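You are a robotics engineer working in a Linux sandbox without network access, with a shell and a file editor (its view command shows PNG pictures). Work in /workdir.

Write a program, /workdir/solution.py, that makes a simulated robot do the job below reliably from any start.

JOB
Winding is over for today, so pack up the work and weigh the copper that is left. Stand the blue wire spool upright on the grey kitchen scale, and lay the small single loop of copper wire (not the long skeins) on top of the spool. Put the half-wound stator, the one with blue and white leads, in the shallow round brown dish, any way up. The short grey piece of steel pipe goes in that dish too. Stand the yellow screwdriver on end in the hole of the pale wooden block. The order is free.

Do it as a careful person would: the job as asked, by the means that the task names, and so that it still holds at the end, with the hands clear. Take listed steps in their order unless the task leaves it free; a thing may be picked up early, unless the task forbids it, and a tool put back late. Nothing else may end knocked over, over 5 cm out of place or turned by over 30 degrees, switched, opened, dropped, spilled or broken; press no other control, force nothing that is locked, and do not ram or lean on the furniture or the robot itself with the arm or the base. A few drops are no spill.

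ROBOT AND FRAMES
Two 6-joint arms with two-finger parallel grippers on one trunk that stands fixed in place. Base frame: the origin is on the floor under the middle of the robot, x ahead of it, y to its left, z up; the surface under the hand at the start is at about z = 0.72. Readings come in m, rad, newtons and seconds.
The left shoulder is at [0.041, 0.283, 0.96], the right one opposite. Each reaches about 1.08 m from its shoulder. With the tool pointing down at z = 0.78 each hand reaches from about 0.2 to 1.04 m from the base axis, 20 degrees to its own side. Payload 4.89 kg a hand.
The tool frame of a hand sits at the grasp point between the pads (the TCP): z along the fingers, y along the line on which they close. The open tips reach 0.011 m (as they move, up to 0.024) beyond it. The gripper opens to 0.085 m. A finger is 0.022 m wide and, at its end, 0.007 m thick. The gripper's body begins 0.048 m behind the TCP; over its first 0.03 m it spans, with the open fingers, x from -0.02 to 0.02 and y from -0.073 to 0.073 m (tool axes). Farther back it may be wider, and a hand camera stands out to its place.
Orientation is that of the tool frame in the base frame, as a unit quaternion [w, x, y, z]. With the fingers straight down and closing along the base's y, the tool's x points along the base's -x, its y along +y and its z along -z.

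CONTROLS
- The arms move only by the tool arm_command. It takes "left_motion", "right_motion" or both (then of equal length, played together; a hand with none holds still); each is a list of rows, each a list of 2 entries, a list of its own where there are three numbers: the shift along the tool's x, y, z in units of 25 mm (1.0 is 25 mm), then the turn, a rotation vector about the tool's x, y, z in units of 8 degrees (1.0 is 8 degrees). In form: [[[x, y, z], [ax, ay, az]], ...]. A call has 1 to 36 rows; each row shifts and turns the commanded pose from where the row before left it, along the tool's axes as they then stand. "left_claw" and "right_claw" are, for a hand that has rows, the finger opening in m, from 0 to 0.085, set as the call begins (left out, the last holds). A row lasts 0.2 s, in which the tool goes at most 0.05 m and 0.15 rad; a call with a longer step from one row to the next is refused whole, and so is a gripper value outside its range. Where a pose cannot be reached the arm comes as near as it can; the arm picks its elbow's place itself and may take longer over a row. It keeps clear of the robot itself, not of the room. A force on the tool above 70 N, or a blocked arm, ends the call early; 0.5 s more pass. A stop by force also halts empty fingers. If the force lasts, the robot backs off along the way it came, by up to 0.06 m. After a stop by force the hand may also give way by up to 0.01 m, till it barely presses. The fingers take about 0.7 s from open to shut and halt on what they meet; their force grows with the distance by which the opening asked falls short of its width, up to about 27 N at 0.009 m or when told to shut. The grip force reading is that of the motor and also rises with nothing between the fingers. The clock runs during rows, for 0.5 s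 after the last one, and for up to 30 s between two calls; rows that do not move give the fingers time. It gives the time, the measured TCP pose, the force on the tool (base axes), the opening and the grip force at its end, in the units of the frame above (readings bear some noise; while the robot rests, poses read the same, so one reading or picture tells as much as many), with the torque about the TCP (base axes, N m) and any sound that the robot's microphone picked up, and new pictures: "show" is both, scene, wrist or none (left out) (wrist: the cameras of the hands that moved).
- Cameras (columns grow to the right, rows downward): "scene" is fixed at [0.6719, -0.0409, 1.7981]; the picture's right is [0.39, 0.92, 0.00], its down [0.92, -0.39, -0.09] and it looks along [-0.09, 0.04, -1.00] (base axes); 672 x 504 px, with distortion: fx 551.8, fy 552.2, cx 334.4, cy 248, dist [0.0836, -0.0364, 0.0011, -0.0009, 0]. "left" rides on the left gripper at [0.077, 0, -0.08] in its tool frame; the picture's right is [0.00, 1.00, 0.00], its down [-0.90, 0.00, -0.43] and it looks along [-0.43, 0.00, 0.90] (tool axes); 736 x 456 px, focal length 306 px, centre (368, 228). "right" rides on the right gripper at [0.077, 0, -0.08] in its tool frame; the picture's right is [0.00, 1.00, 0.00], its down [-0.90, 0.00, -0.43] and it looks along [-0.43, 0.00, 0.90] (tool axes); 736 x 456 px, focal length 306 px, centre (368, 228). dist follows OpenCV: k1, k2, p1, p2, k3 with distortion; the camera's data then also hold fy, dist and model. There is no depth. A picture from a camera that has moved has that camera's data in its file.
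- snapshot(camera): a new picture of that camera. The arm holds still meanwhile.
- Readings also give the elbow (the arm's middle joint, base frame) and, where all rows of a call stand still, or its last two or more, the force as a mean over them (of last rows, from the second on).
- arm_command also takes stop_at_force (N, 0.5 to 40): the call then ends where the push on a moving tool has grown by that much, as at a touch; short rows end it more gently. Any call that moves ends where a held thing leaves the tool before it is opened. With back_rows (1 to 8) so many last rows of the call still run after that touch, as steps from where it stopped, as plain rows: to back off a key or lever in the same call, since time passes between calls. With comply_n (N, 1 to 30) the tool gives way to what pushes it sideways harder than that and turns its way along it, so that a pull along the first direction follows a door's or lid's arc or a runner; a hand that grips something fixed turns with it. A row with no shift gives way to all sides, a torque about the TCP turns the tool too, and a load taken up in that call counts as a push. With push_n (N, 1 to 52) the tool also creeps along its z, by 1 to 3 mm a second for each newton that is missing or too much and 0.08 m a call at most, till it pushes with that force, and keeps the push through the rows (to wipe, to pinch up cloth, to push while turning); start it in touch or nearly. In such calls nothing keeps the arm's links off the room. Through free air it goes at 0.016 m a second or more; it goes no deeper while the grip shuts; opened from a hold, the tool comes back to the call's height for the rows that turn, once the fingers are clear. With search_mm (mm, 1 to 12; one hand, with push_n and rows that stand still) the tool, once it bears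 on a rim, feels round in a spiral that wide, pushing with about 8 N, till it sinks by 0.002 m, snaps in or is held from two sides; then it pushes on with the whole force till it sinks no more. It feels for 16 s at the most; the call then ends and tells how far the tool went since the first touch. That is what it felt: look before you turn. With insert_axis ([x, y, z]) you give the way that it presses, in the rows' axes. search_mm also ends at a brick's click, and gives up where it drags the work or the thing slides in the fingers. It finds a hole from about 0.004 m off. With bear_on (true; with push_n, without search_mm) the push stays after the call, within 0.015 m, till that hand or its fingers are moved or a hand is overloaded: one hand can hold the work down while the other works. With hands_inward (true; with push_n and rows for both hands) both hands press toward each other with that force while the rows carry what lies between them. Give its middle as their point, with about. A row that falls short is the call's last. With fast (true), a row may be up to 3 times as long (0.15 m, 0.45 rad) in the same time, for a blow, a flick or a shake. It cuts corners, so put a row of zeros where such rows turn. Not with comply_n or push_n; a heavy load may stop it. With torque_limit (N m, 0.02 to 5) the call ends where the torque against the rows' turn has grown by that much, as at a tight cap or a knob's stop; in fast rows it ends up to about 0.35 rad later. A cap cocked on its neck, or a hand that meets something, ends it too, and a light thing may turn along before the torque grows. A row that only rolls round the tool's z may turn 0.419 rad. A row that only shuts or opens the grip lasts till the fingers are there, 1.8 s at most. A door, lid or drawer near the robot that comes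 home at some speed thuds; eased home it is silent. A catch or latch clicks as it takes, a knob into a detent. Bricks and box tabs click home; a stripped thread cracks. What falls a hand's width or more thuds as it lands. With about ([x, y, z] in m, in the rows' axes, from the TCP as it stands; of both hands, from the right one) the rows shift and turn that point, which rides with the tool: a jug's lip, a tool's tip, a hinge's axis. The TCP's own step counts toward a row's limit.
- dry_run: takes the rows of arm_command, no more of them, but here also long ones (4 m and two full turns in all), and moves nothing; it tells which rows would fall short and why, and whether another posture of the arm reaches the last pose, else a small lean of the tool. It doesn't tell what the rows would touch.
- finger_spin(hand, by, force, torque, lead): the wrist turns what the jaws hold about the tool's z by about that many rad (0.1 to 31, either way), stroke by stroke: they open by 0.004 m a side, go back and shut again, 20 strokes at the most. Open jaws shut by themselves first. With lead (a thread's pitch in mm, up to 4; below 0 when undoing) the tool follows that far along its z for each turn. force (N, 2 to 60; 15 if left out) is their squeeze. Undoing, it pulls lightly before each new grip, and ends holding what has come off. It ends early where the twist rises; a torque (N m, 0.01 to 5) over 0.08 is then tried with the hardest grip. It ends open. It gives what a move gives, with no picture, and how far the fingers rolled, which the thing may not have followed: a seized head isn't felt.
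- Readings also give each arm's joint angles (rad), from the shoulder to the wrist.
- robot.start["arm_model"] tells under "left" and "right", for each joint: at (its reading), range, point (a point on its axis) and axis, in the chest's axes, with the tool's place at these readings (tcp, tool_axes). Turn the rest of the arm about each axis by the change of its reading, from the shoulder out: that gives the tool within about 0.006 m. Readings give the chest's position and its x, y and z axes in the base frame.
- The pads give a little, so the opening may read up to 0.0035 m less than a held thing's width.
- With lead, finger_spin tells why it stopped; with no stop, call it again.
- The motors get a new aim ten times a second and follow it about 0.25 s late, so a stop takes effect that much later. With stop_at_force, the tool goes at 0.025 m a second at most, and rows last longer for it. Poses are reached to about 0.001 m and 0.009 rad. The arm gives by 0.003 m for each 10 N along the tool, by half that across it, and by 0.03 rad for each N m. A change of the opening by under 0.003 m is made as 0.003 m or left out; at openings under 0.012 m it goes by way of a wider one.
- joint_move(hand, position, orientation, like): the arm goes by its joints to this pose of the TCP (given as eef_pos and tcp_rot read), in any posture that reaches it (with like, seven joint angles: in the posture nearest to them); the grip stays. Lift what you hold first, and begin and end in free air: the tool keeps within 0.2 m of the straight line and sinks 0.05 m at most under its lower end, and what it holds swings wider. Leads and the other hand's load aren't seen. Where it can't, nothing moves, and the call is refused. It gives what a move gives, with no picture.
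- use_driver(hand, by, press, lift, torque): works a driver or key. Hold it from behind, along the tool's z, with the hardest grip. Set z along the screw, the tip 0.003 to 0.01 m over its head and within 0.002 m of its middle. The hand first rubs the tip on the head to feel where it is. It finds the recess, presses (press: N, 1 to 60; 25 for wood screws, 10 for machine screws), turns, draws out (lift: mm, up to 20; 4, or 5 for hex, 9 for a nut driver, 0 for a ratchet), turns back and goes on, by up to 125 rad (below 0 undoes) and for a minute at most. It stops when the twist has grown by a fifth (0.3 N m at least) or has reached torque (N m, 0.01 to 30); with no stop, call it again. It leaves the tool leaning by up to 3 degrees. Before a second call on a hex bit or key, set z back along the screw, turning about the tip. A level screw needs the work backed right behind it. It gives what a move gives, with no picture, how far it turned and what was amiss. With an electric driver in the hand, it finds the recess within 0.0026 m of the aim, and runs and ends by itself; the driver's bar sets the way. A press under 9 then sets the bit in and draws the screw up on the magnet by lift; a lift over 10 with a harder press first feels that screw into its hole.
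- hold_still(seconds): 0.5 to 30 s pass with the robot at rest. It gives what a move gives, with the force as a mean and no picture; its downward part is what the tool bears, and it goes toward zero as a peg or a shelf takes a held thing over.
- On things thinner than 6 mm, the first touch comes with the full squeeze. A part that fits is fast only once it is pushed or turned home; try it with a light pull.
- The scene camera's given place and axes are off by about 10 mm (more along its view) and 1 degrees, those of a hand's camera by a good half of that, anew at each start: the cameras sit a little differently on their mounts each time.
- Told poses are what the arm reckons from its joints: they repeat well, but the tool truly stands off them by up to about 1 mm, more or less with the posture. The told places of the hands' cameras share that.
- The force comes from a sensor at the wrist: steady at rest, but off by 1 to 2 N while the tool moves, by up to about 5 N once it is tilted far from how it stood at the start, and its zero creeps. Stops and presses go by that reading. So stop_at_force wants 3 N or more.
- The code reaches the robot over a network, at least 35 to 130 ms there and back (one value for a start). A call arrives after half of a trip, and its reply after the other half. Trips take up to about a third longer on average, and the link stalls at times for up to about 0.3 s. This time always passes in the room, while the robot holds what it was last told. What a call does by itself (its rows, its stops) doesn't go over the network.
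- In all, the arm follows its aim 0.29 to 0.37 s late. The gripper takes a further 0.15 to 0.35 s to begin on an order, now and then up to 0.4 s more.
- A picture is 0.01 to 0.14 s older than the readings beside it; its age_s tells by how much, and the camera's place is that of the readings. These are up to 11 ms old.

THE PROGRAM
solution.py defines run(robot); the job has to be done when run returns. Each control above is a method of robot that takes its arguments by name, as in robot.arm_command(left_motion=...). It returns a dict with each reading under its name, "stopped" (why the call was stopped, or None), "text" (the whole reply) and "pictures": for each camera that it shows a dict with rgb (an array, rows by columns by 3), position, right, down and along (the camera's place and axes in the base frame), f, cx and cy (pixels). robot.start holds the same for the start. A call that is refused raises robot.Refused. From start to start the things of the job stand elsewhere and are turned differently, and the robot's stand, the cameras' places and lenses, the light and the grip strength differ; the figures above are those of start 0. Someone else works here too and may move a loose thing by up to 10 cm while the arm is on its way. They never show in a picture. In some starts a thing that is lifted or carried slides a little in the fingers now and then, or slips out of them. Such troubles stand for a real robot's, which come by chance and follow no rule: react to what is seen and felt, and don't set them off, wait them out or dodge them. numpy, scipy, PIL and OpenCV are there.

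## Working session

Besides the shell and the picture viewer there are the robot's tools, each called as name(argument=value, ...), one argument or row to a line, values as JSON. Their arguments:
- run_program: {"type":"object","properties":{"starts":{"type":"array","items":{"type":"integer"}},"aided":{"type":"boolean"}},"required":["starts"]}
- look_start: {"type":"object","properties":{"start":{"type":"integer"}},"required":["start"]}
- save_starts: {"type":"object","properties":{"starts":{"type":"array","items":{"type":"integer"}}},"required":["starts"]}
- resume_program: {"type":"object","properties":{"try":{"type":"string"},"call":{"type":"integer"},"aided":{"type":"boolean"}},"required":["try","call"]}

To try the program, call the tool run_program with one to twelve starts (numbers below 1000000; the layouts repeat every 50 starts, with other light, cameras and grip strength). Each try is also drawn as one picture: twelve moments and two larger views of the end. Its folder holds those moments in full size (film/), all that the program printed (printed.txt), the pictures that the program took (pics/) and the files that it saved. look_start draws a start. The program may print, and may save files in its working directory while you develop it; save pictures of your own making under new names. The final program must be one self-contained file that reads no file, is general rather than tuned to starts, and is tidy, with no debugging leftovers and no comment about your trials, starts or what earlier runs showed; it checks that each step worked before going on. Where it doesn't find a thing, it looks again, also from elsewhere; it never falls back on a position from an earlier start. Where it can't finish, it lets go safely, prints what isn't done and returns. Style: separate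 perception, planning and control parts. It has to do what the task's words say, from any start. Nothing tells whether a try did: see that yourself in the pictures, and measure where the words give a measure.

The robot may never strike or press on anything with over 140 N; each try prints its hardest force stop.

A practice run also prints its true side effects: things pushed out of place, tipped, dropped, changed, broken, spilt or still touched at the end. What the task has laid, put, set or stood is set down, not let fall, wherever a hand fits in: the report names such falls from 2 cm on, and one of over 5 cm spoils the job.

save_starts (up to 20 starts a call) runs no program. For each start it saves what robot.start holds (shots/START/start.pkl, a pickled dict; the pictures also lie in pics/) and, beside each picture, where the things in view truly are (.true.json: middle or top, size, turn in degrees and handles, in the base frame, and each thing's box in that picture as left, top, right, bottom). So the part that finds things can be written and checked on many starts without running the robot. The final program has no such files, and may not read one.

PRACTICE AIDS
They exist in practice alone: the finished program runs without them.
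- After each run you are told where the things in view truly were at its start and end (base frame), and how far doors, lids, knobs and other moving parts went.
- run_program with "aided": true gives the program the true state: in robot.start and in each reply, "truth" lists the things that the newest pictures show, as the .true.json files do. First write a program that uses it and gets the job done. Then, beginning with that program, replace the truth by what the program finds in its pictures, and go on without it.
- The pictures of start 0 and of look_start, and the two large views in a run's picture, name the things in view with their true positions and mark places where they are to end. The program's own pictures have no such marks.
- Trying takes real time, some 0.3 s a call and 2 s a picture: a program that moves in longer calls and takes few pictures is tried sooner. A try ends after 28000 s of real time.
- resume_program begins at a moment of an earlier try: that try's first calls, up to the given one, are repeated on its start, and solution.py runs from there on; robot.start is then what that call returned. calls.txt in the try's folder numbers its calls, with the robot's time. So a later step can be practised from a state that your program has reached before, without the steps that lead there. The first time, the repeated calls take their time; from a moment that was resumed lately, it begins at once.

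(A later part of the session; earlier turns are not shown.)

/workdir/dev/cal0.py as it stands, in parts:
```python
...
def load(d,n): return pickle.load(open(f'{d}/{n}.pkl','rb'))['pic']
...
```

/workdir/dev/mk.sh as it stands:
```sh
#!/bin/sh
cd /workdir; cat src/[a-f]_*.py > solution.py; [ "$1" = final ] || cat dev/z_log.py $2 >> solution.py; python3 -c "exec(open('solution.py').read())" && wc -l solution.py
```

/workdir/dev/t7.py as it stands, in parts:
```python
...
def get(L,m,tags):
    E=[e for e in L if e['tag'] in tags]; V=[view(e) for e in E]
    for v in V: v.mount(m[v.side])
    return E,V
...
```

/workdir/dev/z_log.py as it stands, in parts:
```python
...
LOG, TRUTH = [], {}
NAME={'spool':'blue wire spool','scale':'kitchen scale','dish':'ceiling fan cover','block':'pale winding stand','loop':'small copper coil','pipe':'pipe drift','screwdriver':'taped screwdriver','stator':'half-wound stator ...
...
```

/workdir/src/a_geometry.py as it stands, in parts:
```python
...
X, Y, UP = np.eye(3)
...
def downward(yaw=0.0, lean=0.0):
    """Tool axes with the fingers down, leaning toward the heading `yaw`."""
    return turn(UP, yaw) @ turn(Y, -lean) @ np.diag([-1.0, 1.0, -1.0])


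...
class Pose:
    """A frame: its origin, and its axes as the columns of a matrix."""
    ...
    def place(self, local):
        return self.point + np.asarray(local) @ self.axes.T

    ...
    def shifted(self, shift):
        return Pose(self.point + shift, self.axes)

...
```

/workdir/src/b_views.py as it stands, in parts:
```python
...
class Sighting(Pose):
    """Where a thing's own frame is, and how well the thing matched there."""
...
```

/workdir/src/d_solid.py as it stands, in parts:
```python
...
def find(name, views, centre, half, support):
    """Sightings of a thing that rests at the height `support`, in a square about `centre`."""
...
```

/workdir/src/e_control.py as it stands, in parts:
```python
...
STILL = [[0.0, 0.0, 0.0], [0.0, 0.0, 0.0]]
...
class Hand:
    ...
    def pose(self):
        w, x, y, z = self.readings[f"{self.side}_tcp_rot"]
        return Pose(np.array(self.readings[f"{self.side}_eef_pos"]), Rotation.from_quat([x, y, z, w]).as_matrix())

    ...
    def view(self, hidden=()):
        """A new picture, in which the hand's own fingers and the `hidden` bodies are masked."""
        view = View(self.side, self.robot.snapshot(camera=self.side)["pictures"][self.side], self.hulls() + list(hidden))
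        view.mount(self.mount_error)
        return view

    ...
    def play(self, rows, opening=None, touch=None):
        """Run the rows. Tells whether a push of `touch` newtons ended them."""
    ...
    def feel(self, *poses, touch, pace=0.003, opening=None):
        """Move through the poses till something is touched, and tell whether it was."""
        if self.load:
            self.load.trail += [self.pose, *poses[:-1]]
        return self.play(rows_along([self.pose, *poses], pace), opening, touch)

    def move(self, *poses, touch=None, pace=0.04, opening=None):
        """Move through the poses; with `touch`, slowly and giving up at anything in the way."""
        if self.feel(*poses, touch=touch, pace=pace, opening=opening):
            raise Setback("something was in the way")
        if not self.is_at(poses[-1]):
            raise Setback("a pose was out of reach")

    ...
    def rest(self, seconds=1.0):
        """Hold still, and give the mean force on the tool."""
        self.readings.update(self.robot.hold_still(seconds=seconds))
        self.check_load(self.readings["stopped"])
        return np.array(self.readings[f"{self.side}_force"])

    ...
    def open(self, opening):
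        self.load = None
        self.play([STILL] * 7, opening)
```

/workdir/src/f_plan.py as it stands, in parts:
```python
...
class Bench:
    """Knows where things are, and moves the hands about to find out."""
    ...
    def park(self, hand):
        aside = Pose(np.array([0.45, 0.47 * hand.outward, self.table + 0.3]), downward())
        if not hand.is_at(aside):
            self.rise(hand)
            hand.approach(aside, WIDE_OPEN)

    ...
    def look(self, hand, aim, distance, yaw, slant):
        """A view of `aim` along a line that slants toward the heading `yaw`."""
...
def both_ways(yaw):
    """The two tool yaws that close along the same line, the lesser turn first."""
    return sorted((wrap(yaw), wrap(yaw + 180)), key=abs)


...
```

View /workdir/runs/021_start0/film.png

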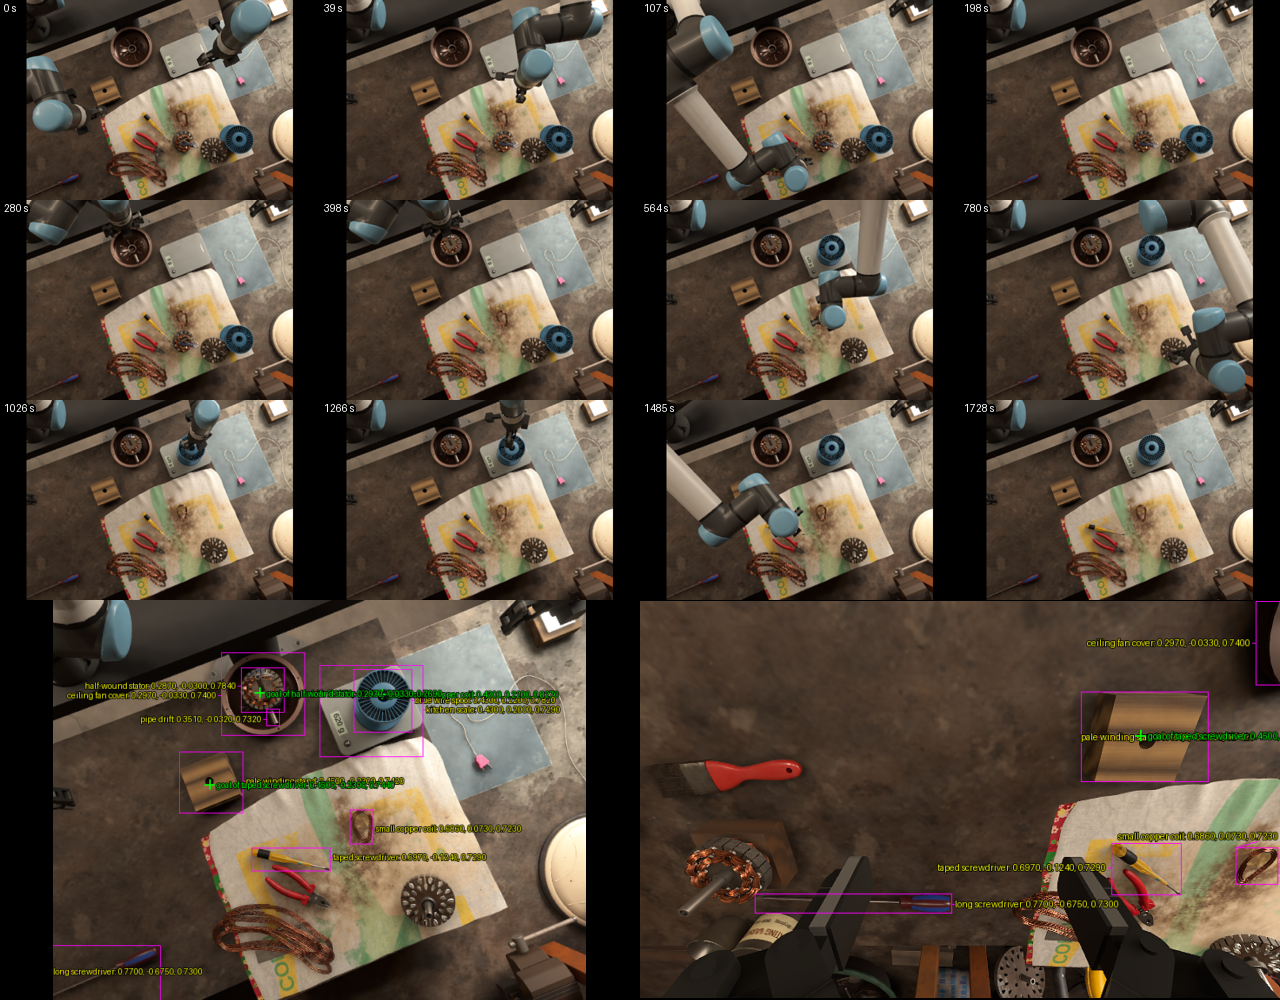

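```bash
cd /workdir; cat > dev/calls.py <<'EOF'
import pickle,sys,numpy as np
from scipy.spatial.transform import Rotation as Rot
np.set_printoptions(precision=4,suppress=True,linewidth=200)
def show(run,t0,t1,full=False):
    L=pickle.load(open(f'/workdir/runs/{run}/log.pkl','rb')); clock=0
    for i,(tag,m,a,r) in enumerate(L['calls']):
        clock=r.get('clock',clock)
        if not t0<=clock<=t1: continue
        if m=='dry_run': print(i,'dry',a,r['text'][:300].replace('\n',' ')); continue
        sides=[s for s in('left','right') if s+'_motion' in a] or ['left','right']
        out=''
        for s in sides:
            w,x,y,z=r[s+'_tcp_rot']; R=Rot.from_quat([x,y,z,w]).as_matrix()
            out+=' %s p%s z%s y%s w%.1f f%.0f F%s'%(s[0].upper(),np.array(r[s+'_eef_pos']),R[:,2].round(2),R[:,1].round(2),r[s+'_width']*1e3,r[s+'_finger_force'],np.array(r[s+'_force']).round(1))
        print(i,'t%.0f'%clock,tag[:8],{k.split('_')[-1]:v for k,v in a.items()},out,(r['stopped'] or '')[:40])
        if full: print(r['text'])
if __name__=='__main__': show(sys.argv[1],float(sys.argv[2]),float(sys.argv[3]),len(sys.argv)>4)
EOF
python3 dev/calls.py 021_start0 158 402
```

```text
34 t158 ex_pipe {'motion': 10, 'claw': 0.085}  R p[ 0.3799 -0.0675  0.8954] z[-0.08  0.12 -0.99] y[0.82 0.57 0.  ] w85.1 f0 F[ 0.8 -0.4  0.7] 
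35 t164 ex_dish {'motion': 18, 'claw': 0.085}  R p[ 0.2726 -0.0671  1.    ] z[ 0.09  0.12 -0.99] y[-0.82  0.57 -0.01] w85.1 f0 F[1.  0.  0.5] 
36 t167 ex_dish {'motion': 11, 'claw': 0.085}  R p[ 0.3177 -0.0341  1.0017] z[-0.09 -0.   -1.  ] y[ 0.01  1.   -0.  ] w85.1 f0 F[-0.3 -0.3  0.4] 
37 t170 ex_dish {'motion': 11, 'claw': 0.085}  R p[0.2731 0.0012 0.9997] z[ 0.09 -0.12 -0.99] y[0.81 0.58 0.  ] w85.1 f0 F[0.3 0.  0.4] 
38 t174 ex_stato {'motion': 15, 'claw': 0.085}  R p[ 0.4475 -0.4702  1.0232] z[-0.   -0.01 -1.  ] y[ 0.    1.   -0.01] w85.1 f0 F[ 0.3 -0.4  0.8] 
39 t178 ex_stato {'motion': 16, 'claw': 0.085}  L p[0.8075 0.049  0.9906] z[ 0.09 -0.13 -0.99] y[ 0.82  0.57 -0.  ] w85.1 f0 F[-0.6 -0.9 -0.2] 
40 t181 ex_stato {'motion': 11, 'claw': 0.085}  L p[0.8407 0.0355 0.9903] z[-0.04 -0.01 -1.  ] y[ 0.15  0.99 -0.02] w85.1 f0 F[ 0.1 -0.3  0.8] 
41 t184 ex_stato {'motion': 12, 'claw': 0.085}  L p[0.8081 0.0162 0.9909] z[ 0.09  0.13 -0.99] y[-0.82  0.58 -0.  ] w85.1 f0 F[0.3 0.5 0.5] 
42 dry {'left_motion': 11} every row is in reach
43 t188 start {'motion': 6, 'claw': 0.05}  L p[0.8351 0.0477 0.8912] z[-0.31 -0.29 -0.91] y[-0.92  0.34  0.2 ] w50.4 f0 F[-2.2 -1.6 -0.4] 
44 t190 start {'motion': 1, 'force': 5}  L p[0.8414 0.0553 0.8887] z[-0.3  -0.29 -0.91] y[-0.92  0.34  0.2 ] w50.4 f0 F[-2.4 -1.8  0.4] 
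45 t192 start {'motion': 7, 'claw': 0.05}  L p[0.8414 0.0552 0.8886] z[-0.3  -0.29 -0.91] y[-0.92  0.34  0.2 ] w50.4 f0 F[-2.2 -1.7  0.3] 
46 t192 start {'motion': 4}  L p[0.8424 0.0584 0.896 ] z[-0.3  -0.29 -0.91] y[-0.92  0.34  0.2 ] w50.4 f0 F[-1.3 -1.4 -0.4] 
47 t193 start {'motion': 4}  L p[0.8415 0.0588 0.9063] z[-0.3  -0.29 -0.91] y[-0.92  0.34  0.19] w50.4 f0 F[-2.1 -2.  -0.1] 
48 t194 ex_dish {'motion': 4}  L p[0.8388 0.0594 0.9242] z[-0.29 -0.3  -0.91] y[-0.92  0.33  0.19] w50.4 f0 F[-2.2 -1.7 -0.3] 
49 t198 ex_dish {'motion': 17, 'claw': 0.085}  L p[0.4498 0.47   1.0203] z[-0.  0. -1.] y[0. 1. 0.] w85.1 f0 F[0.1 0.2 0.1] 
50 t202 ex_dish {'motion': 13, 'claw': 0.085}  R p[ 0.2726 -0.068   0.9993] z[ 0.09  0.13 -0.99] y[-0.82  0.57  0.  ] w85.1 f0 F[ 0.4 -0.9  0.3] 
51 t205 ex_dish {'motion': 11, 'claw': 0.085}  R p[ 0.3183 -0.0335  1.0023] z[-0.09 -0.   -1.  ] y[-0.  1. -0.] w85.1 f0 F[ 0.2 -0.4  0.3] 
52 t208 ex_dish {'motion': 11, 'claw': 0.085}  R p[0.2723 0.0018 0.9987] z[ 0.1  -0.13 -0.99] y[0.82 0.57 0.01] w85.1 f0 F[ 0.6 -0.2  1. ] 
53 t212 ex_stato {'motion': 15, 'claw': 0.085}  R p[ 0.4514 -0.4697  1.0213] z[-0.  0. -1.] y[-0.  1.  0.] w85.1 f0 F[1.1 0.5 0.2] 
54 t216 ex_stato {'motion': 16, 'claw': 0.085}  L p[0.8302 0.0715 0.993 ] z[ 0.09 -0.13 -0.99] y[0.82 0.58 0.  ] w85.1 f0 F[-0.3 -0.9  0. ] 
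55 t218 ex_stato {'motion': 11, 'claw': 0.085}  L p[0.8586 0.0601 0.9897] z[-0.03 -0.02 -1.  ] y[ 0.26  0.97 -0.03] w85.1 f0 F[ 0.  -0.6 -0.1] 
56 t221 ex_stato {'motion': 13, 'claw': 0.085}  L p[0.8297 0.0391 0.992 ] z[ 0.09  0.13 -0.99] y[-0.82  0.57  0.  ] w85.1 f0 F[-0.1  0.2  0.5] 
57 dry {'left_motion': 10} every row is in reach
58 t226 start {'motion': 5, 'claw': 0.05}  L p[0.8331 0.0455 0.8913] z[-0.25 -0.11 -0.96] y[-0.92  0.34  0.2 ] w50.4 f0 F[-1.9 -0.3  0.2] 
59 t227 start {'motion': 1, 'force': 5}  L p[0.8331 0.0455 0.8914] z[-0.25 -0.11 -0.96] y[-0.92  0.34  0.2 ] w50.4 f0 F[-1.9 -0.4  0.2] 
60 t230 start {'motion': 7, 'claw': 0.05}  L p[0.8331 0.0455 0.8913] z[-0.25 -0.11 -0.96] y[-0.92  0.34  0.2 ] w50.4 f0 F[-1.8 -0.2  0.2] 
61 t231 start {'motion': 4}  L p[0.8334 0.0468 0.8992] z[-0.24 -0.11 -0.96] y[-0.92  0.35  0.19] w50.4 f0 F[-1.5 -1.2  0.4] 
62 t232 start {'motion': 4}  L p[0.8319 0.0474 0.9088] z[-0.24 -0.11 -0.96] y[-0.92  0.34  0.19] w50.4 f0 F[-1.4 -0.9 -0.3] 
63 t232 ex_dish {'motion': 4}  L p[0.8303 0.0479 0.9189] z[-0.23 -0.12 -0.97] y[-0.92  0.34  0.18] w50.4 f0 F[-0.8 -0.7 -0.1] 
64 t238 ex_dish {'motion': 17, 'claw': 0.085}  L p[0.4521 0.4724 1.0218] z[-0.01 -0.   -1.  ] y[ 0.  1. -0.] w85.1 f0 F[-0.6 -0.5 -0.6] 
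65 t241 ex_dish {'motion': 13, 'claw': 0.085}  R p[ 0.2717 -0.0683  0.9987] z[ 0.09  0.13 -0.99] y[-0.82  0.57  0.  ] w85.1 f0 F[ 0.1 -0.7  0.1] 
66 t244 ex_dish {'motion': 11, 'claw': 0.085}  R p[ 0.3188 -0.0332  1.0016] z[-0.09 -0.   -1.  ] y[-0.01  1.   -0.  ] w85.1 f0 F[0.8 0.  1. ] 
67 t247 ex_dish {'motion': 11, 'claw': 0.085}  R p[0.2724 0.0021 0.9999] z[ 0.09 -0.13 -0.99] y[0.82 0.57 0.01] w85.1 f0 F[ 0.8 -0.4  0.8] 
68 t251 ex_stato {'motion': 15, 'claw': 0.085}  R p[ 0.4479 -0.4706  1.0208] z[-0.01  0.   -1.  ] y[ 0.01  1.   -0.  ] w85.1 f0 F[-0.1  0.4  0. ] 
69 t255 ex_stato {'motion': 16, 'claw': 0.085}  L p[0.8216 0.0616 0.9918] z[ 0.09 -0.13 -0.99] y[0.82 0.57 0.  ] w85.1 f0 F[-0.6 -1.3 -0.2] 
70 t257 ex_stato {'motion': 11, 'claw': 0.085}  L p[0.8519 0.05   0.9901] z[-0.03 -0.02 -1.  ] y[ 0.21  0.98 -0.03] w85.1 f0 F[-0.9 -0.8  0.2] 
71 t260 ex_stato {'motion': 12, 'claw': 0.085}  L p[0.8216 0.0286 0.9911] z[ 0.09  0.13 -0.99] y[-0.82  0.58 -0.  ] w85.1 f0 F[ 0.5 -0.1  0.4] 
72 dry {'left_motion': 9} every row is in reach
73 t264 start {'motion': 3, 'claw': 0.05}  L p[0.8315 0.0457 0.8902] z[-0.18  0.07 -0.98] y[-0.91  0.36  0.19] w50.4 f0 F[-1.  -0.1  0.7] 
74 t265 start {'motion': 1, 'force': 5}  L p[0.831  0.0455 0.8906] z[-0.18  0.07 -0.98] y[-0.91  0.36  0.19] w50.4 f0 F[-1.3 -0.6  1. ] 
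75 t267 start {'motion': 7, 'claw': 0.05}  L p[0.831  0.0455 0.8907] z[-0.18  0.07 -0.98] y[-0.91  0.36  0.19] w50.4 f0 F[-1.4 -0.6  1. ] 
76 t268 start {'motion': 4}  L p[0.831  0.0455 0.8981] z[-0.17  0.07 -0.98] y[-0.91  0.36  0.19] w50.4 f0 F[-0.9  0.   0.1] 
77 t269 start {'motion': 4}  L p[0.8294 0.046  0.9088] z[-0.17  0.07 -0.98] y[-0.92  0.36  0.18] w50.4 f0 F[-1.2  0.1  0.2] 
78 t270 ex_dish {'motion': 4}  L p[0.8279 0.0464 0.918 ] z[-0.16  0.07 -0.98] y[-0.92  0.36  0.18] w50.4 f0 F[-1.2  0.2  1.1] 
79 t274 ex_dish {'motion': 17, 'claw': 0.085}  L p[0.4486 0.4686 1.0209] z[ 0. -0. -1.] y[-0.01  1.   -0.  ] w85.1 f0 F[ 0.1 -0.7  0. ] 
80 t277 ex_dish {'motion': 13, 'claw': 0.085}  R p[ 0.272  -0.0678  0.9982] z[ 0.09  0.13 -0.99] y[-0.82  0.57 -0.  ] w85.1 f0 F[ 0.5 -0.3  0.3] 
81 t280 ex_dish {'motion': 11, 'claw': 0.085}  R p[ 0.3181 -0.0336  1.0018] z[-0.09 -0.   -1.  ] y[-0.  1. -0.] w85.1 f0 F[ 0.3 -0.5  0.8] 
82 t283 ex_dish {'motion': 11, 'claw': 0.085}  R p[0.2729 0.0021 0.9994] z[ 0.09 -0.13 -0.99] y[0.82 0.57 0.  ] w85.1 f0 F[ 0.9 -0.8  0.7] 
83 t287 ex_stato {'motion': 15, 'claw': 0.085}  R p[ 0.4502 -0.4702  1.0215] z[-0.  0. -1.] y[0. 1. 0.] w85.1 f0 F[ 0.  -0.5 -0.1] 
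84 t291 ex_stato {'motion': 16, 'claw': 0.085}  L p[0.8182 0.0614 0.9912] z[ 0.09 -0.13 -0.99] y[ 0.82  0.57 -0.  ] w85.1 f0 F[-0.1 -0.9 -0.4] 
85 t294 ex_stato {'motion': 11, 'claw': 0.085}  L p[0.8504 0.0494 0.9895] z[-0.04 -0.02 -1.  ] y[ 0.2   0.98 -0.02] w85.1 f0 F[-0.9 -1.1  0.6] 
86 t297 ex_stato {'motion': 12, 'claw': 0.085}  L p[0.8193 0.0294 0.9911] z[ 0.09  0.13 -0.99] y[-0.81  0.58  0.  ] w85.1 f0 F[ 0.2 -0.2  0.5] 
87 dry {'left_motion': 10} every row is in reach
88 t301 start {'motion': 6, 'claw': 0.05}  L p[0.8336 0.0454 0.8919] z[-0.3  -0.29 -0.91] y[-0.69  0.72  0.  ] w50.4 f0 F[-2.3 -1.6  0.1] 
89 t303 start {'motion': 1, 'force': 5}  L p[0.8464 0.0605 0.8859] z[-0.29 -0.29 -0.91] y[-0.69  0.72 -0.01] w50.4 f0 F[-1.8 -1.7 -0.7] 
90 t305 start {'motion': 7, 'claw': 0.05}  L p[0.8464 0.0605 0.886 ] z[-0.29 -0.29 -0.91] y[-0.69  0.72 -0.01] w50.4 f0 F[-2.  -1.7 -0.5] 
91 t306 start {'motion': 4}  L p[0.8471 0.064  0.8937] z[-0.29 -0.29 -0.91] y[-0.69  0.72 -0.01] w50.4 f0 F[-2.2 -1.9  0. ] 
92 t307 start {'motion': 4}  L p[0.8457 0.0644 0.9044] z[-0.29 -0.29 -0.91] y[-0.69  0.72 -0.01] w50.4 f0 F[-2.6 -1.1 -0.2] 
93 t308 ex_dish {'motion': 4}  L p[0.8446 0.0646 0.915 ] z[-0.28 -0.29 -0.91] y[-0.69  0.72 -0.02] w50.4 f0 F[-2.7 -1.9 -0.4] 
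94 t312 ex_dish {'motion': 17, 'claw': 0.085}  L p[0.4487 0.4689 1.0224] z[ 0.  0. -1.] y[0. 1. 0.] w85.1 f0 F[-0.4 -0.9  0.8] 
95 t315 ex_dish {'motion': 13, 'claw': 0.085}  R p[ 0.2708 -0.0693  0.9972] z[ 0.09  0.13 -0.99] y[-0.82  0.57 -0.  ] w85.1 f0 F[ 0.7 -1.3  0.1] 
96 t318 ex_dish {'motion': 11, 'claw': 0.085}  R p[ 0.3183 -0.0332  1.0019] z[-0.09  0.   -1.  ] y[ 0.01  1.   -0.  ] w85.1 f0 F[ 0.4 -0.4  0.3] 
97 t321 ex_dish {'motion': 11, 'claw': 0.085}  R p[0.2723 0.0019 0.999 ] z[ 0.1  -0.13 -0.99] y[0.82 0.58 0.  ] w85.1 f0 F[-0.5 -0.7  0.2] 
98 t325 ex_stato {'motion': 15, 'claw': 0.085}  R p[ 0.4497 -0.4701  1.0221] z[-0. -0. -1.] y[-0.  1. -0.] w85.1 f0 F[0.2 0.  0.2] 
99 t329 ex_stato {'motion': 16, 'claw': 0.085}  L p[0.8359 0.0783 0.9922] z[ 0.09 -0.13 -0.99] y[ 0.82  0.58 -0.  ] w85.1 f0 F[ 0.5 -1.   0.2] 
100 t331 ex_stato {'motion': 11, 'claw': 0.085}  L p[0.8635 0.0659 0.9904] z[-0.02 -0.02 -1.  ] y[ 0.26  0.97 -0.02] w85.1 f0 F[-0.1 -1.1  1. ] 
101 t335 ex_stato {'motion': 13, 'claw': 0.085}  L p[0.8343 0.0453 0.9906] z[ 0.09  0.13 -0.99] y[-0.82  0.58  0.  ] w85.1 f0 F[0.  0.  0.9] 
102 dry {'left_motion': 9} every row is in reach
103 t339 start {'motion': 4, 'claw': 0.05}  L p[0.8322 0.0443 0.8926] z[-0.15 -0.15 -0.98] y[-0.68  0.73 -0.01] w50.4 f0 F[-1.5 -0.6  0.5] 
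104 t340 start {'motion': 1, 'force': 5}  L p[0.8451 0.0561 0.8885] z[-0.16 -0.15 -0.98] y[-0.68  0.73  0.  ] w50.4 f0 F[-1.2 -1.4  0.4] 
105 t346 start {'motion': 24, 'force': 5}  L p[0.8334 0.0459 0.8206] z[-0.16 -0.15 -0.98] y[-0.68  0.73  0.  ] w50.4 f0 F[-1.  -1.2  0.5] 
106 t349 start {'motion': 8, 'claw': 0.0}  L p[0.8334 0.0459 0.8205] z[-0.16 -0.15 -0.98] y[-0.69  0.73  0.  ] w12.9 f27 F[-1.3 -0.6  0.3] 
107 t354 start {'motion': 24}  L p[0.8013 0.0155 0.8517] z[ 0.15  0.14 -0.98] y[-0.69  0.73 -0.  ] w12.9 f27 F[  1.2   0.  -10.6] 
108 t377 start {'motion': 15, 'force': 7}  L p[ 0.2826 -0.0341  0.8809] z[ 0.16  0.15 -0.98] y[-0.69  0.73 -0.  ] w12.9 f27 F[  0.8  -0.1 -10.2] 
109 t382 start {'motion': 24, 'force': 5}  L p[ 0.2835 -0.0338  0.8317] z[ 0.15  0.14 -0.98] y[-0.69  0.73 -0.  ] w12.9 f27 F[ 0.6 -0.5 -8.9] stopped in row 19 (left hand): the force
110 t384 start {'motion': 7, 'claw': 0.05}  L p[ 0.2835 -0.0338  0.8317] z[ 0.15  0.14 -0.98] y[-0.69  0.73 -0.  ] w50.4 f0 F[ 0.7 -0.3  0.7] 
111 t386 start {'motion': 4}  L p[ 0.275  -0.0406  0.8803] z[ 0.15  0.14 -0.98] y[-0.69  0.73 -0.  ] w50.4 f0 F[0.8 0.4 0.7] 
112 t388 start {'motion': 5}  L p[ 0.2748 -0.0409  0.9618] z[ 0.15  0.14 -0.98] y[-0.69  0.73 -0.  ] w50.4 f0 F[ 0.7 -0.2  0.3] 
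113 t391 ex_stato {'motion': 16, 'claw': 0.085}  L p[0.4518 0.4692 1.0229] z[-0.  0. -1.] y[0. 1. 0.] w85.1 f0 F[-0.5  0.4  0.6] 
114 t395 ex_stato {'motion': 14, 'claw': 0.085}  R p[ 0.272  -0.05    0.9984] z[ 0.09  0.13 -0.99] y[-0.82  0.57 -0.  ] w85.1 f0 F[ 0.8 -1.   0.6] 
115 t398 ex_stato {'motion': 11, 'claw': 0.085}  R p[ 0.3125 -0.0342  0.9969] z[-0.08 -0.   -1.  ] y[-0.  1. -0.] w85.1 f0 F[ 0.9 -0.7 -0.7] 
116 t401 ex_stato {'motion': 11, 'claw': 0.085}  R p[ 0.2726 -0.0176  0.998 ] z[ 0.08 -0.12 -0.99] y[ 0.82  0.57 -0.  ] w85.1 f0 F[1.1 0.  1.2] 
```

```bash
cd /workdir; python3 dev/calls.py 021_start0 540 625 | cut -c1-220; echo; python3 dev/calls.py 021_start0 1415 1560 | cut -c1-220; ls dev runs; grep -n "coil\|co_" dev/e4.py | head -30
```

```text
159 t541 ex_spool {'motion': 11, 'claw': 0.085}  L p[0.4173 0.2046 0.9863] z[ 0.09  0.12 -0.99] y[-0.82  0.57 -0.  ] w85.1 f0 F[0.8 0.2 0.6] 
160 t551 ex_loop {'motion': 18, 'claw': 0.085}  L p[0.7115 0.0717 0.8906] z[ 0.1  -0.12 -0.99] y[0.82 0.57 0.01] w85.1 f0 F[-0.2 -1.4  0.3] 
161 t554 ex_loop {'motion': 11, 'claw': 0.085}  L p[0.749  0.0658 0.8862] z[-0.09  0.   -1.  ] y[0. 1. 0.] w85.1 f0 F[-0.5 -0.4 -0.2] 
162 t557 ex_loop {'motion': 11, 'claw': 0.085}  L p[0.7122 0.0615 0.8908] z[ 0.09  0.12 -0.99] y[-0.82  0.57 -0.  ] w85.1 f0 F[0.3 0.2 0.7] 
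163 dry {'left_motion': 11} every row is in reach
164 t560 start {'motion': 8, 'claw': 0.068}  L p[0.711  0.0667 0.8914] z[ 0.  0. -1.] y[-0.  1. -0.] w67.9 f0 F[ 0.  -0.9  0.2] 
165 t564 start {'motion': 2, 'force': 3}  L p[0.7109 0.0652 0.8168] z[-0.01  0.   -1.  ] y[0. 1. 0.] w67.9 f0 F[-0.9 -0.5  0.9] 
166 t568 start {'motion': 17, 'force': 3}  L p[0.7111 0.0653 0.7503] z[ 0.  0. -1.] y[-0.01  1.   -0.  ] w67.9 f0 F[-0.3 -0.5  1.2] 
167 t570 start {'motion': 12, 'force': 3}  L p[0.7112 0.0658 0.7386] z[ 0. -0. -1.] y[0. 1. 0.] w67.9 f0 F[ 0.3 -0.1  1.7] stopped in row 11 (left hand): the force
168 t571 start {'motion': 1}  L p[0.7112 0.0656 0.7454] z[ 0. -0. -1.] y[0. 1. 0.] w67.9 f0 F[-0.2 -0.2  0.2] 
169 t574 start {'motion': 8, 'claw': 0.04}  L p[0.7112 0.0656 0.7449] z[ 0. -0. -1.] y[0. 1. 0.] w40.9 f2 F[-0.4 -0.3  2.1] 
170 t576 start {'motion': 6}  L p[0.7105 0.066  0.7645] z[ 0. -0. -1.] y[0. 1. 0.] w40.3 f1 F[-0.2 -0.1 -0.2] 
171 t594 start {'motion': 12, 'force': 5}  L p[0.4299 0.2206 0.8702] z[-0.01 -0.01 -1.  ] y[ 0.    1.   -0.01] w39.9 f0 F[ 0.  -0.7  0. ] 
172 t596 start {'motion': 13, 'force': 3}  L p[0.429  0.221  0.8485] z[-0.  0. -1.] y[0. 1. 0.] w39.9 f0 F[-0.2 -0.1  0.6] stopped in row 9 (left hand): the force 
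173 t599 start {'motion': 7, 'claw': 0.068}  L p[0.4291 0.221  0.8485] z[-0.  0. -1.] y[0. 1. 0.] w67.9 f0 F[-0.2  0.   0.5] 
174 t601 start {'motion': 4}  L p[0.4289 0.221  0.8986] z[-0.  0. -1.] y[-0.01  1.    0.  ] w67.9 f0 F[-0.5  0.   0.3] 
175 t602 start {'motion': 4}  L p[0.4281 0.221  0.9616] z[-0.  0. -1.] y[-0.01  1.    0.  ] w67.9 f0 F[-0.3 -0.3  0.5] 
176 t605 ex_loop {'motion': 11, 'claw': 0.085}  L p[0.4268 0.225  0.9961] z[ 0.09 -0.13 -0.99] y[0.82 0.57 0.  ] w85.1 f0 F[ 0.  -1.5  0. ] 
177 t608 ex_loop {'motion': 11, 'claw': 0.085}  L p[0.4638 0.2214 0.9928] z[-0.09 -0.   -1.  ] y[ 0.  1. -0.] w85.1 f0 F[-0.6 -0.8  0.6] 
178 t611 ex_loop {'motion': 11, 'claw': 0.085}  L p[0.426  0.2162 0.9969] z[ 0.09  0.13 -0.99] y[-0.82  0.57  0.  ] w85.1 f0 F[-0.1 -0.3  0.7] 
179 t616 survey {'motion': 11, 'claw': 0.085}  L p[0.4564 0.14   1.0062] z[-0.22 -0.   -0.97] y[ 0.  1. -0.] w85.1 f0 F[-1.7 -0.1  0.7] 
180 t620 survey {'motion': 14, 'claw': 0.085}  L p[0.5179 0.0965 0.9335] z[ 0.03 -0.12 -0.99] y[0.98 0.18 0.  ] w85.1 f0 F[-0.7 -1.1 -0.3] 

396 t1422 ex_screw {'motion': 18, 'claw': 0.085}  R p[ 0.6947 -0.0842  0.9343] z[ 0.09  0.12 -0.99] y[-0.82  0.57 -0.  ] w85.1 f0 F[ 1.  -0.7  0.6] 
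397 t1425 ex_screw {'motion': 11, 'claw': 0.085}  R p[ 0.7356 -0.0681  0.9332] z[-0.09 -0.   -1.  ] y[ 0.  1. -0.] w85.1 f0 F[ 0.6 -0.2  0.2] 
398 t1428 ex_screw {'motion': 11, 'claw': 0.085}  R p[ 0.6949 -0.0518  0.9344] z[ 0.09 -0.13 -0.99] y[ 0.82  0.57 -0.  ] w85.1 f0 F[ 0.5 -0.3  0.7] 
399 dry {'right_motion': 17} every row is in reach
400 t1433 start {'motion': 11, 'claw': 0.04}  R p[ 0.6672 -0.0835  0.8917] z[ 0.01  0.01 -1.  ] y[-0.37  0.93  0.  ] w39.5 f0 F[0.8 0.2 0.1] 
401 t1437 start {'motion': 2, 'force': 4}  R p[ 0.6675 -0.0824  0.8174] z[ 0.   -0.01 -1.  ] y[-0.37  0.93 -0.01] w39.5 f0 F[ 0.3 -0.1  0.9] 
402 t1443 start {'motion': 24, 'force': 4}  R p[ 0.6668 -0.0826  0.748 ] z[-0.01 -0.   -1.  ] y[-0.36  0.93  0.  ] w39.5 f0 F[ 0.9 -0.2  0.8] 
403 t1446 start {'motion': 8, 'claw': 0.0}  R p[ 0.6668 -0.0826  0.7481] z[-0.01 -0.   -1.  ] y[-0.36  0.93  0.  ] w22.0 f26 F[ 0.6 -0.3  1. ] 
404 t1447 start {'motion': 6}  R p[ 0.6669 -0.0826  0.7677] z[-0.01 -0.   -1.  ] y[-0.36  0.93  0.  ] w22.0 f27 F[1.4 0.1 0.3] 
405 t1455 start {'motion': 36}  R p[ 0.5016 -0.2312  0.9357] z[-1. -0. -0.] y[-0.  1.  0.] w22.0 f27 F[ 2.4 -1.  -1.4] 
406 t1456 start {'motion': 2}  R p[ 0.4671 -0.2309  0.9303] z[-1. -0. -0.] y[-0.  1.  0.] w22.0 f27 F[ 3.8 -1.3 -0.8] 
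407 t1460 watch {'motion': 17, 'claw': 0.085}  L p[ 0.4478 -0.1034  1.0373] z[-0.   -0.45 -0.89] y[ 1. -0.  0.] w85.1 f0 F[-1.1 -2.7 -0.4] 
408 t1463 watch {'motion': 3, 'claw': 0.085}  L p[ 0.4495 -0.1025  1.0391] z[-0.   -0.46 -0.89] y[ 1. -0. -0.] w85.1 f0 F[-0.9 -3.  -1.3] 
409 t1466 watch {'motion': 3, 'claw': 0.085}  L p[ 0.4494 -0.1025  1.0391] z[-0.   -0.46 -0.89] y[ 1. -0. -0.] w85.1 f0 F[-1.  -3.  -1.2] 
410 t1468 watch {'motion': 3, 'claw': 0.085}  L p[ 0.4506 -0.1023  1.0392] z[ 0.01 -0.45 -0.89] y[1.   0.01 0.01] w85.1 f0 F[-1.2 -3.  -0.7] 
411 t1476 start {'motion': 28}  R p[ 0.6671 -0.0829  0.8591] z[-0.01 -0.   -1.  ] y[-0.35  0.94  0.  ] w22.0 f27 F[0.6 0.  0.4] 
412 t1478 start {'motion': 7, 'claw': 0.04}  R p[ 0.6671 -0.0831  0.8591] z[-0.01 -0.   -1.  ] y[-0.35  0.94  0.  ] w39.5 f0 F[ 0.5 -0.2  0.9] 
413 t1480 start {'motion': 4}  R p[ 0.6673 -0.0829  0.9096] z[-0.01 -0.   -1.  ] y[-0.35  0.94  0.  ] w39.5 f0 F[ 1.  -0.1  0.5] 
414 t1481 start {'motion': 4}  R p[ 0.6672 -0.0831  0.9612] z[-0.01 -0.   -1.  ] y[-0.35  0.94  0.  ] w39.5 f0 F[0.6 0.3 0.6] 
415 t1485 ex_block {'motion': 17, 'claw': 0.085}  L p[0.4512 0.4702 1.0222] z[-0.  0. -1.] y[0. 1. 0.] w85.1 f0 F[-0.5 -0.5  0.1] 
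416 t1488 ex_block {'motion': 10, 'claw': 0.085}  R p[ 0.425  -0.2635  1.0011] z[ 0.09  0.13 -0.99] y[-0.82  0.57 -0.  ] w85.1 f0 F[ 1.6 -0.6  0.7] 
417 t1491 ex_block {'motion': 11, 'claw': 0.085}  R p[ 0.4705 -0.229   1.0047] z[-0.09  0.   -1.  ] y[-0.01  1.    0.  ] w85.1 f0 F[ 0.8 -0.8  0.1] 
418 t1494 ex_block {'motion': 11, 'claw': 0.085}  R p[ 0.4259 -0.1944  1.0019] z[ 0.1  -0.13 -0.99] y[0.82 0.57 0.01] w85.1 f0 F[-0.1 -0.5 -0.5] 
419 t1499 ex_screw {'motion': 18, 'claw': 0.085}  R p[ 0.6553 -0.0991  0.9331] z[ 0.08  0.13 -0.99] y[-0.82  0.57  0.01] w85.1 f0 F[ 0.7 -0.2  0.8] 
420 t1502 ex_screw {'motion': 11, 'claw': 0.085}  R p[ 0.6962 -0.0834  0.9338] z[-0.08  0.   -1.  ] y[0. 1. 0.] w85.1 f0 F[ 0.9 -0.2  0.4] 
421 t1505 ex_screw {'motion': 11, 'claw': 0.085}  R p[ 0.6556 -0.0666  0.9345] z[ 0.08 -0.13 -0.99] y[ 0.82  0.58 -0.01] w85.1 f0 F[ 1.1 -0.8  0.4] 
422 t1512 ex_screw {'motion': 18, 'claw': 0.085}  R p[ 0.6841 -0.1431  0.9346] z[ 0.09  0.13 -0.99] y[-0.82  0.58  0.  ] w85.1 f0 F[ 0.8 -0.2  0.5] 
423 t1515 ex_screw {'motion': 11, 'claw': 0.085}  R p[ 0.7252 -0.1249  0.9329] z[-0.09  0.   -1.  ] y[-0.01  1.    0.  ] w85.1 f0 F[-0.3  0.   0.1] 
424 t1518 ex_screw {'motion': 11, 'claw': 0.085}  R p[ 0.6844 -0.1099  0.9349] z[ 0.09 -0.13 -0.99] y[ 0.82  0.57 -0.  ] w85.1 f0 F[ 1.4 -0.8  1.3] 
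425 dry {'right_motion': 19} every row is in reach
426 t1524 start {'motion': 16, 'claw': 0.04}  R p[ 0.6736 -0.157   0.8916] z[-0. -0. -1.] y[-0.82  0.58 -0.  ] w39.9 f0 F[ 1.6 -0.5  0.5] 
427 t1527 start {'motion': 2, 'force': 4}  R p[ 0.6734 -0.1571  0.8173] z[-0. -0. -1.] y[-0.82  0.58 -0.  ] w39.9 f0 F[0.  0.3 0.5] 
428 t1532 start {'motion': 24, 'force': 4}  R p[ 0.6737 -0.1569  0.7598] z[ 0.    0.01 -1.  ] y[-0.81  0.58  0.  ] w39.9 f0 F[ 0.7 -0.4  1.5] stopped in row 22 (right hand): the forc
429 t1534 start {'motion': 7, 'claw': 0.04}  R p[ 0.6737 -0.1569  0.7599] z[ 0.    0.01 -1.  ] y[-0.81  0.58  0.  ] w39.9 f0 F[ 0.9 -0.3  1.7] 
430 t1536 start {'motion': 4}  R p[ 0.6734 -0.1571  0.8101] z[ 0.    0.01 -1.  ] y[-0.81  0.58  0.  ] w39.9 f0 F[0.8 0.  0.3] 
431 t1538 start {'motion': 6}  R p[ 0.6729 -0.1572  0.9616] z[ 0.    0.01 -1.  ] y[-0.81  0.58  0.  ] w39.9 f0 F[ 0.9 -0.3  0.5] 
432 t1540 ex_block {'motion': 9, 'claw': 0.085}  R p[ 0.4256 -0.265   1.0017] z[ 0.09  0.13 -0.99] y[-0.82  0.58  0.  ] w85.1 f0 F[0.3 0.  0.6] 
433 t1543 ex_block {'motion': 11, 'claw': 0.085}  R p[ 0.4709 -0.23    1.0045] z[-0.09 -0.01 -1.  ] y[-0.    1.   -0.01] w85.1 f0 F[ 0.  -0.5  0.4] 
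434 t1546 ex_block {'motion': 11, 'claw': 0.085}  R p[ 0.4256 -0.1954  1.0023] z[ 0.09 -0.12 -0.99] y[0.82 0.57 0.01] w85.1 f0 F[ 0.7 -0.5  0.9] 
435 t1552 ex_screw {'motion': 18, 'claw': 0.085}  R p[ 0.6618 -0.1732  0.933 ] z[ 0.08  0.12 -0.99] y[-0.82  0.58  0.  ] w85.1 f0 F[ 0.6 -0.2  0.1] 
436 t1555 ex_screw {'motion': 11, 'claw': 0.085}  R p[ 0.7034 -0.1567  0.9334] z[-0.09  0.   -1.  ] y[-0.01  1.    0.  ] w85.1 f0 F[1.  0.4 0.2] 
437 t1558 ex_screw {'motion': 11, 'claw': 0.085}  R p[ 0.662  -0.1406  0.9346] z[ 0.09 -0.13 -0.99] y[ 0.82  0.57 -0.  ] w85.1 f0 F[ 0.7 -0.4  0.2] 
438 dry {'right_motion': 19} every row is in reach
dev:
base.py
cal0.py
calls.py
e1.py
e10.py
e11.py
e12.py
e13.py
e14.py
e15.py
e16.py
e17.py
e18.py
e2.py
e3.py
e4.py
e5.py
e6.py
e7.py
e8.py
e9.py
h.py
h2.py
lg.py
meas.py
meas2.py
mk.sh
mont.py
t0.py
t1.py
t10.py
t11.py
t2.py
t3.py
t4.py
t5.py
t6.py
t7.py
t8.py
t9.py
tab.py
tab2.py
v1.py
v2.py
v3.py
v4.py
z_log.py

runs:
003_start0
004_start0
005_start0
006_start1
006_start17
006_start4
006_start5
007_start4
008_start5
008_start7
008_start8
008_start9
009_start8
010_start5
010_start8
011_start8
012_start5
012_start8
013_start5
013_start8
014_start14
014_start15
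014_start5
014_start8
015_start15
015_start8
016_start8
017_start15
017_start8
018_start14
018_start15
018_start5
018_start8
019_start0
019_start1
019_start4
019_start5
020_start0
020_start1
020_start4
020_start5
021_start0
2:KEY = ['blue wire spool', 'small copper coil', 'half-wound stator', 'pipe drift', 'taped screwdriver', 'ceiling fan cover', 'kitchen scale', 'pale winding stand', 'pliers', 'lined stator']
101:    # coil
102:    n = 'small copper coil'
103:    look(L, C(n), 0.22, down(0, 10), 'co_a', 0.085); look(L, C(n), 0.2, down(0, -15), 'co_b')
106:        g = np.r_[c[:2], 0.7445]; mv(L, g + Z * 0.04, down(yaw), claw=0.066); snap(L, 'co_pre')
109:    mv(L, L.p + Z * 0.13, step=0.02); hold(L, n, 'co_lift')
110:    s = C('blue wire spool'); mv(L, np.r_[s[:2], L.p[2]], step=0.025); hold(L, n, 'co_over')
112:    mv(L, L.p - Z * 0.04, step=0.004, stop_at_force=4); mv(L, L.p + Z * 0.002); L.grip(0.066); mv(L, L.p + Z * 0.1, step=0.02); snap(L, 'co_done')
```

```bash
cd /workdir; python3 dev/calls.py 021_start0 1475 1477 full | cut -c1-600; sed -n 100,114p dev/e4.py; for s in 1 4 5 17; do grep -h "co_" runs/006_start$s/printed.txt | cut -c1-300; done; python3 - <<'EOF'
import pickle,numpy as np
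L=pickle.load(open('/workdir/runs/021_start0/log.pkl','rb'))
for i,e in enumerate(L['views']):
    if 550<e['clock']<900 and e['tag'] in('st_loop','st_spool'):
        t=e['truth'].get('small copper coil'); print(i,e['tag'],round(e['clock']),e['p'].round(4),t, 'small copper coil' in e['seen'])
EOF
```

```text
411 t1476 start {'motion': 28}  R p[ 0.6671 -0.0829  0.8591] z[-0.01 -0.   -1.  ] y[-0.35  0.94  0.  ] w22.0 f27 F[0.6 0.  0.4] 
clock: 1475.7
left_eef_pos: [0.4503, -0.1023, 1.0393]
left_tcp_rot: [0.168, 0.686, 0.689, -0.162]
left_force: [-1.0, -2.5, -0.8]
left_ft_torque: [0.27, -0.17, 0.06]
left_width: 0.0851
left_finger_force: 0.0
left_joint angles: [0.578, 0.216, 0.0, 1.742, 2.236, 1.187, -0.935]
left_elbow: [0.132, 0.365, 1.3751]
right_eef_pos: [0.6671, -0.0829, 0.8591]
right_tcp_rot: [-0.004, -0.18, 0.984, 0.0]
right_force: [0.6, 0.0, 0.4]
right_ft_torque: [-0.01, 0.06, -0.01]
right_width: 0.022
right_finger_force: 26.7
right_joint angles: [0.312, 0.623, 0.0, 1.494, 2.11, 1.569, -0.049]
right_elbow: [0.2941, -0.337, 1.305]
right hand out of reach, approached as far as the arm can: row 25 (row 25: the arm would meet the other arm; short by 0.026 m and 0.0 rad)
right joints allow a turn about the tool's z of: [2.967, -2.967]
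chest position: [0.0001, -0.0002, 0.96]
chest axes: [[1.0, 0.0, -0.0001], [0.0, 1.0, 0.0], [0.0001, 0.0, 1.0]]
    mv(L, L.p + Z * 0.1, step=0.02); snap(L, 'sp_done'); W.held = None
    # coil
    n = 'small copper coil'
    look(L, C(n), 0.22, down(0, 10), 'co_a', 0.085); look(L, C(n), 0.2, down(0, -15), 'co_b')
    for k in range(2):
        c = C(n); q = np.array(W.T[n]['corners']); e = q[0] + q[1] - q[2] - q[3]; yaw = (np.degrees(np.arctan2(e[1], e[0])) + 90) % 180 - 90
        g = np.r_[c[:2], 0.7445]; mv(L, g + Z * 0.04, down(yaw), claw=0.066); snap(L, 'co_pre')
        if np.linalg.norm(C(n) - c) < 0.004: break
    mv(L, g, step=0.004, stop_at_force=4); L.grip(0.04, 6); W.held = n
    mv(L, L.p + Z * 0.13, step=0.02); hold(L, n, 'co_lift')
    s = C('blue wire spool'); mv(L, np.r_[s[:2], L.p[2]], step=0.025); hold(L, n, 'co_over')
    s = C('blue wire spool'); mv(L, np.r_[s[:2], L.p[2]], step=0.025)
    mv(L, L.p - Z * 0.04, step=0.004, stop_at_force=4); mv(L, L.p + Z * 0.002); L.grip(0.066); mv(L, L.p + Z * 0.1, step=0.02); snap(L, 'co_done')
    park(L)
def run(robot):
MOVED pliers [-0.084  0.083  0.   ] 38.0 62.0 0 at co_b 168.3
co_lift w 0.0404 F [-0.3 -0.2 -0.7] rel [-0.003 -0.006  0.156] None
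co_over w 0.0404 F [ 0.5 -0.3 -0.5] rel [-0.035 -0.157  0.157] None
MOVED lined stator [-0.023  0.    -0.003] -81.0 -65.0 19 at co_a 170.6
co_lift w 0.0405 F [ 0.5  0.1 -0.6] rel [ 0.001 -0.002  0.023] None
co_over w 0.0405 F [ 1.3 -0.7 -0.4] rel [ 0.001 -0.001  0.023] None
75 st_loop 564 [0.7109 0.0652 0.8168] {'name': 'small copper coil', 'centre': [0.714, 0.066, 0.723], 'corners': [[0.754, 0.061, 0.723], [0.751, 0.079, 0.723], [0.678, 0.08, 0.723], [0.686, 0.045, 0.723]], 'top_z': 0.723} True
76 st_spool 594 [0.4299 0.2206 0.8702] {'name': 'small copper coil', 'centre': [0.687, 0.078, 0.723], 'corners': [[0.727, 0.077, 0.723], [0.659, 0.104, 0.723], [0.653, 0.068, 0.723], [0.718, 0.056, 0.723]], 'top_z': 0.723} True
101 st_loop 709 [0.6836 0.0794 0.817 ] {'name': 'small copper coil', 'centre': [0.687, 0.078, 0.723], 'corners': [[0.727, 0.077, 0.723], [0.659, 0.104, 0.723], [0.653, 0.068, 0.723], [0.718, 0.056, 0.723]], 'top_z': 0.723} True
102 st_spool 738 [0.4293 0.2206 0.8692] {'name': 'small copper coil', 'centre': [0.688, 0.08, 0.723], 'corners': [[0.728, 0.079, 0.723], [0.659, 0.104, 0.723], [0.654, 0.069, 0.723], [0.725, 0.061, 0.723]], 'top_z': 0.723} True
127 st_loop 853 [0.6843 0.0799 0.816 ] {'name': 'small copper coil', 'centre': [0.688, 0.08, 0.723], 'corners': [[0.728, 0.079, 0.723], [0.659, 0.104, 0.723], [0.654, 0.069, 0.723], [0.725, 0.061, 0.723]], 'top_z': 0.723} True
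128 st_spool 882 [0.4301 0.2213 0.8696] {'name': 'small copper coil', 'centre': [0.687, 0.078, 0.723], 'corners': [[0.727, 0.078, 0.723], [0.658, 0.102, 0.723], [0.654, 0.066, 0.723], [0.725, 0.06, 0.723]], 'top_z': 0.723} True
```

```bash
cd /workdir
cat > dev/x_loop.py <<'EOF'

def _run(robot):
    b = Bench(robot); b.table = 0.7215
    L, R = b.hands
    def truth(h):
        v = h.view(); t = TRUTH[NAME['loop']]; return t
    b.look(L, np.array([0.72, 0.06, 0.72]), 0.3, 0, 5)
    for gap, opening, side in ((0.0005, 0.024, 1), (0.0, 0.024, -1), (0.0012, 0.024, 1), (-0.0007, 0.024, -1)):
        t = TRUTH[NAME['loop']]; c = np.array(t['centre'])
        views = [b.look(L, c, 0.25, y, s) for y, s in ((-55, 22), (0, 8), (55, 22))]
        s = find('loop', views, c, 0.05, b.table)[0]
        s = Sighting(s.point + np.r_[(c - s.point)[:2], 0], s.axes, s.score)
        yaw = both_ways(s.yaw)[0]
        g = Pose(s.place([-0.008, side * 0.0212, 0.024]), downward(yaw))
        L.move(g.shifted(0.06 * UP), opening=opening); L.view()
        L.move(g.shifted(0.003 * UP), touch=3, pace=0.004)
        f0 = L.rest()
        hit = L.feel(g.shifted(-0.012 * UP), touch=3, pace=0.001)
        z0 = L.pose.point[2]; f1 = L.rest()
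        L.move(L.pose.shifted((gap + 0.0006) * UP)); f2 = L.rest()
        L.play([STILL] * 8, 0.0); f3 = L.rest()
        print('gap', gap, 'hit', hit, 'z0 %.4f z %.4f' % (z0, L.pose.point[2]), 'Fz', np.round([f0[2], f1[2], f2[2], f3[2]], 1), 'w %.1f' % (L.width * 1e3))
        p = L.pose
        L.move(p.shifted(0.02 * UP), pace=0.003); f4 = L.rest()
        L.move(p.shifted(0.1 * UP - 0.05 * X)); L.move(p.shifted(0.1 * UP)); t = truth(L)
        print('   lifted w %.1f' % (L.width * 1e3), 'Fz %.1f' % f4[2], 'rel', np.round((np.array(t['centre']) - L.pose.point) * 1e3), 'corner z', np.round((np.array(t['corners'])[:, 2] - L.pose.point[2]) * 1e3))
        b.look(R, L.pose.point - 0.03 * UP, 0.22, 90, 70) if False else None
        L.move(p.shifted(0.01 * UP)); L.feel(p.shifted(-0.005 * UP), touch=3); L.open(opening); L.move(p.shifted(0.1 * UP)); t = truth(L)
        print('   after', t['centre'])
    b.park(L)
EOF
dev/mk.sh dev dev/x_loop.py
```

```text
1402 solution.py
```

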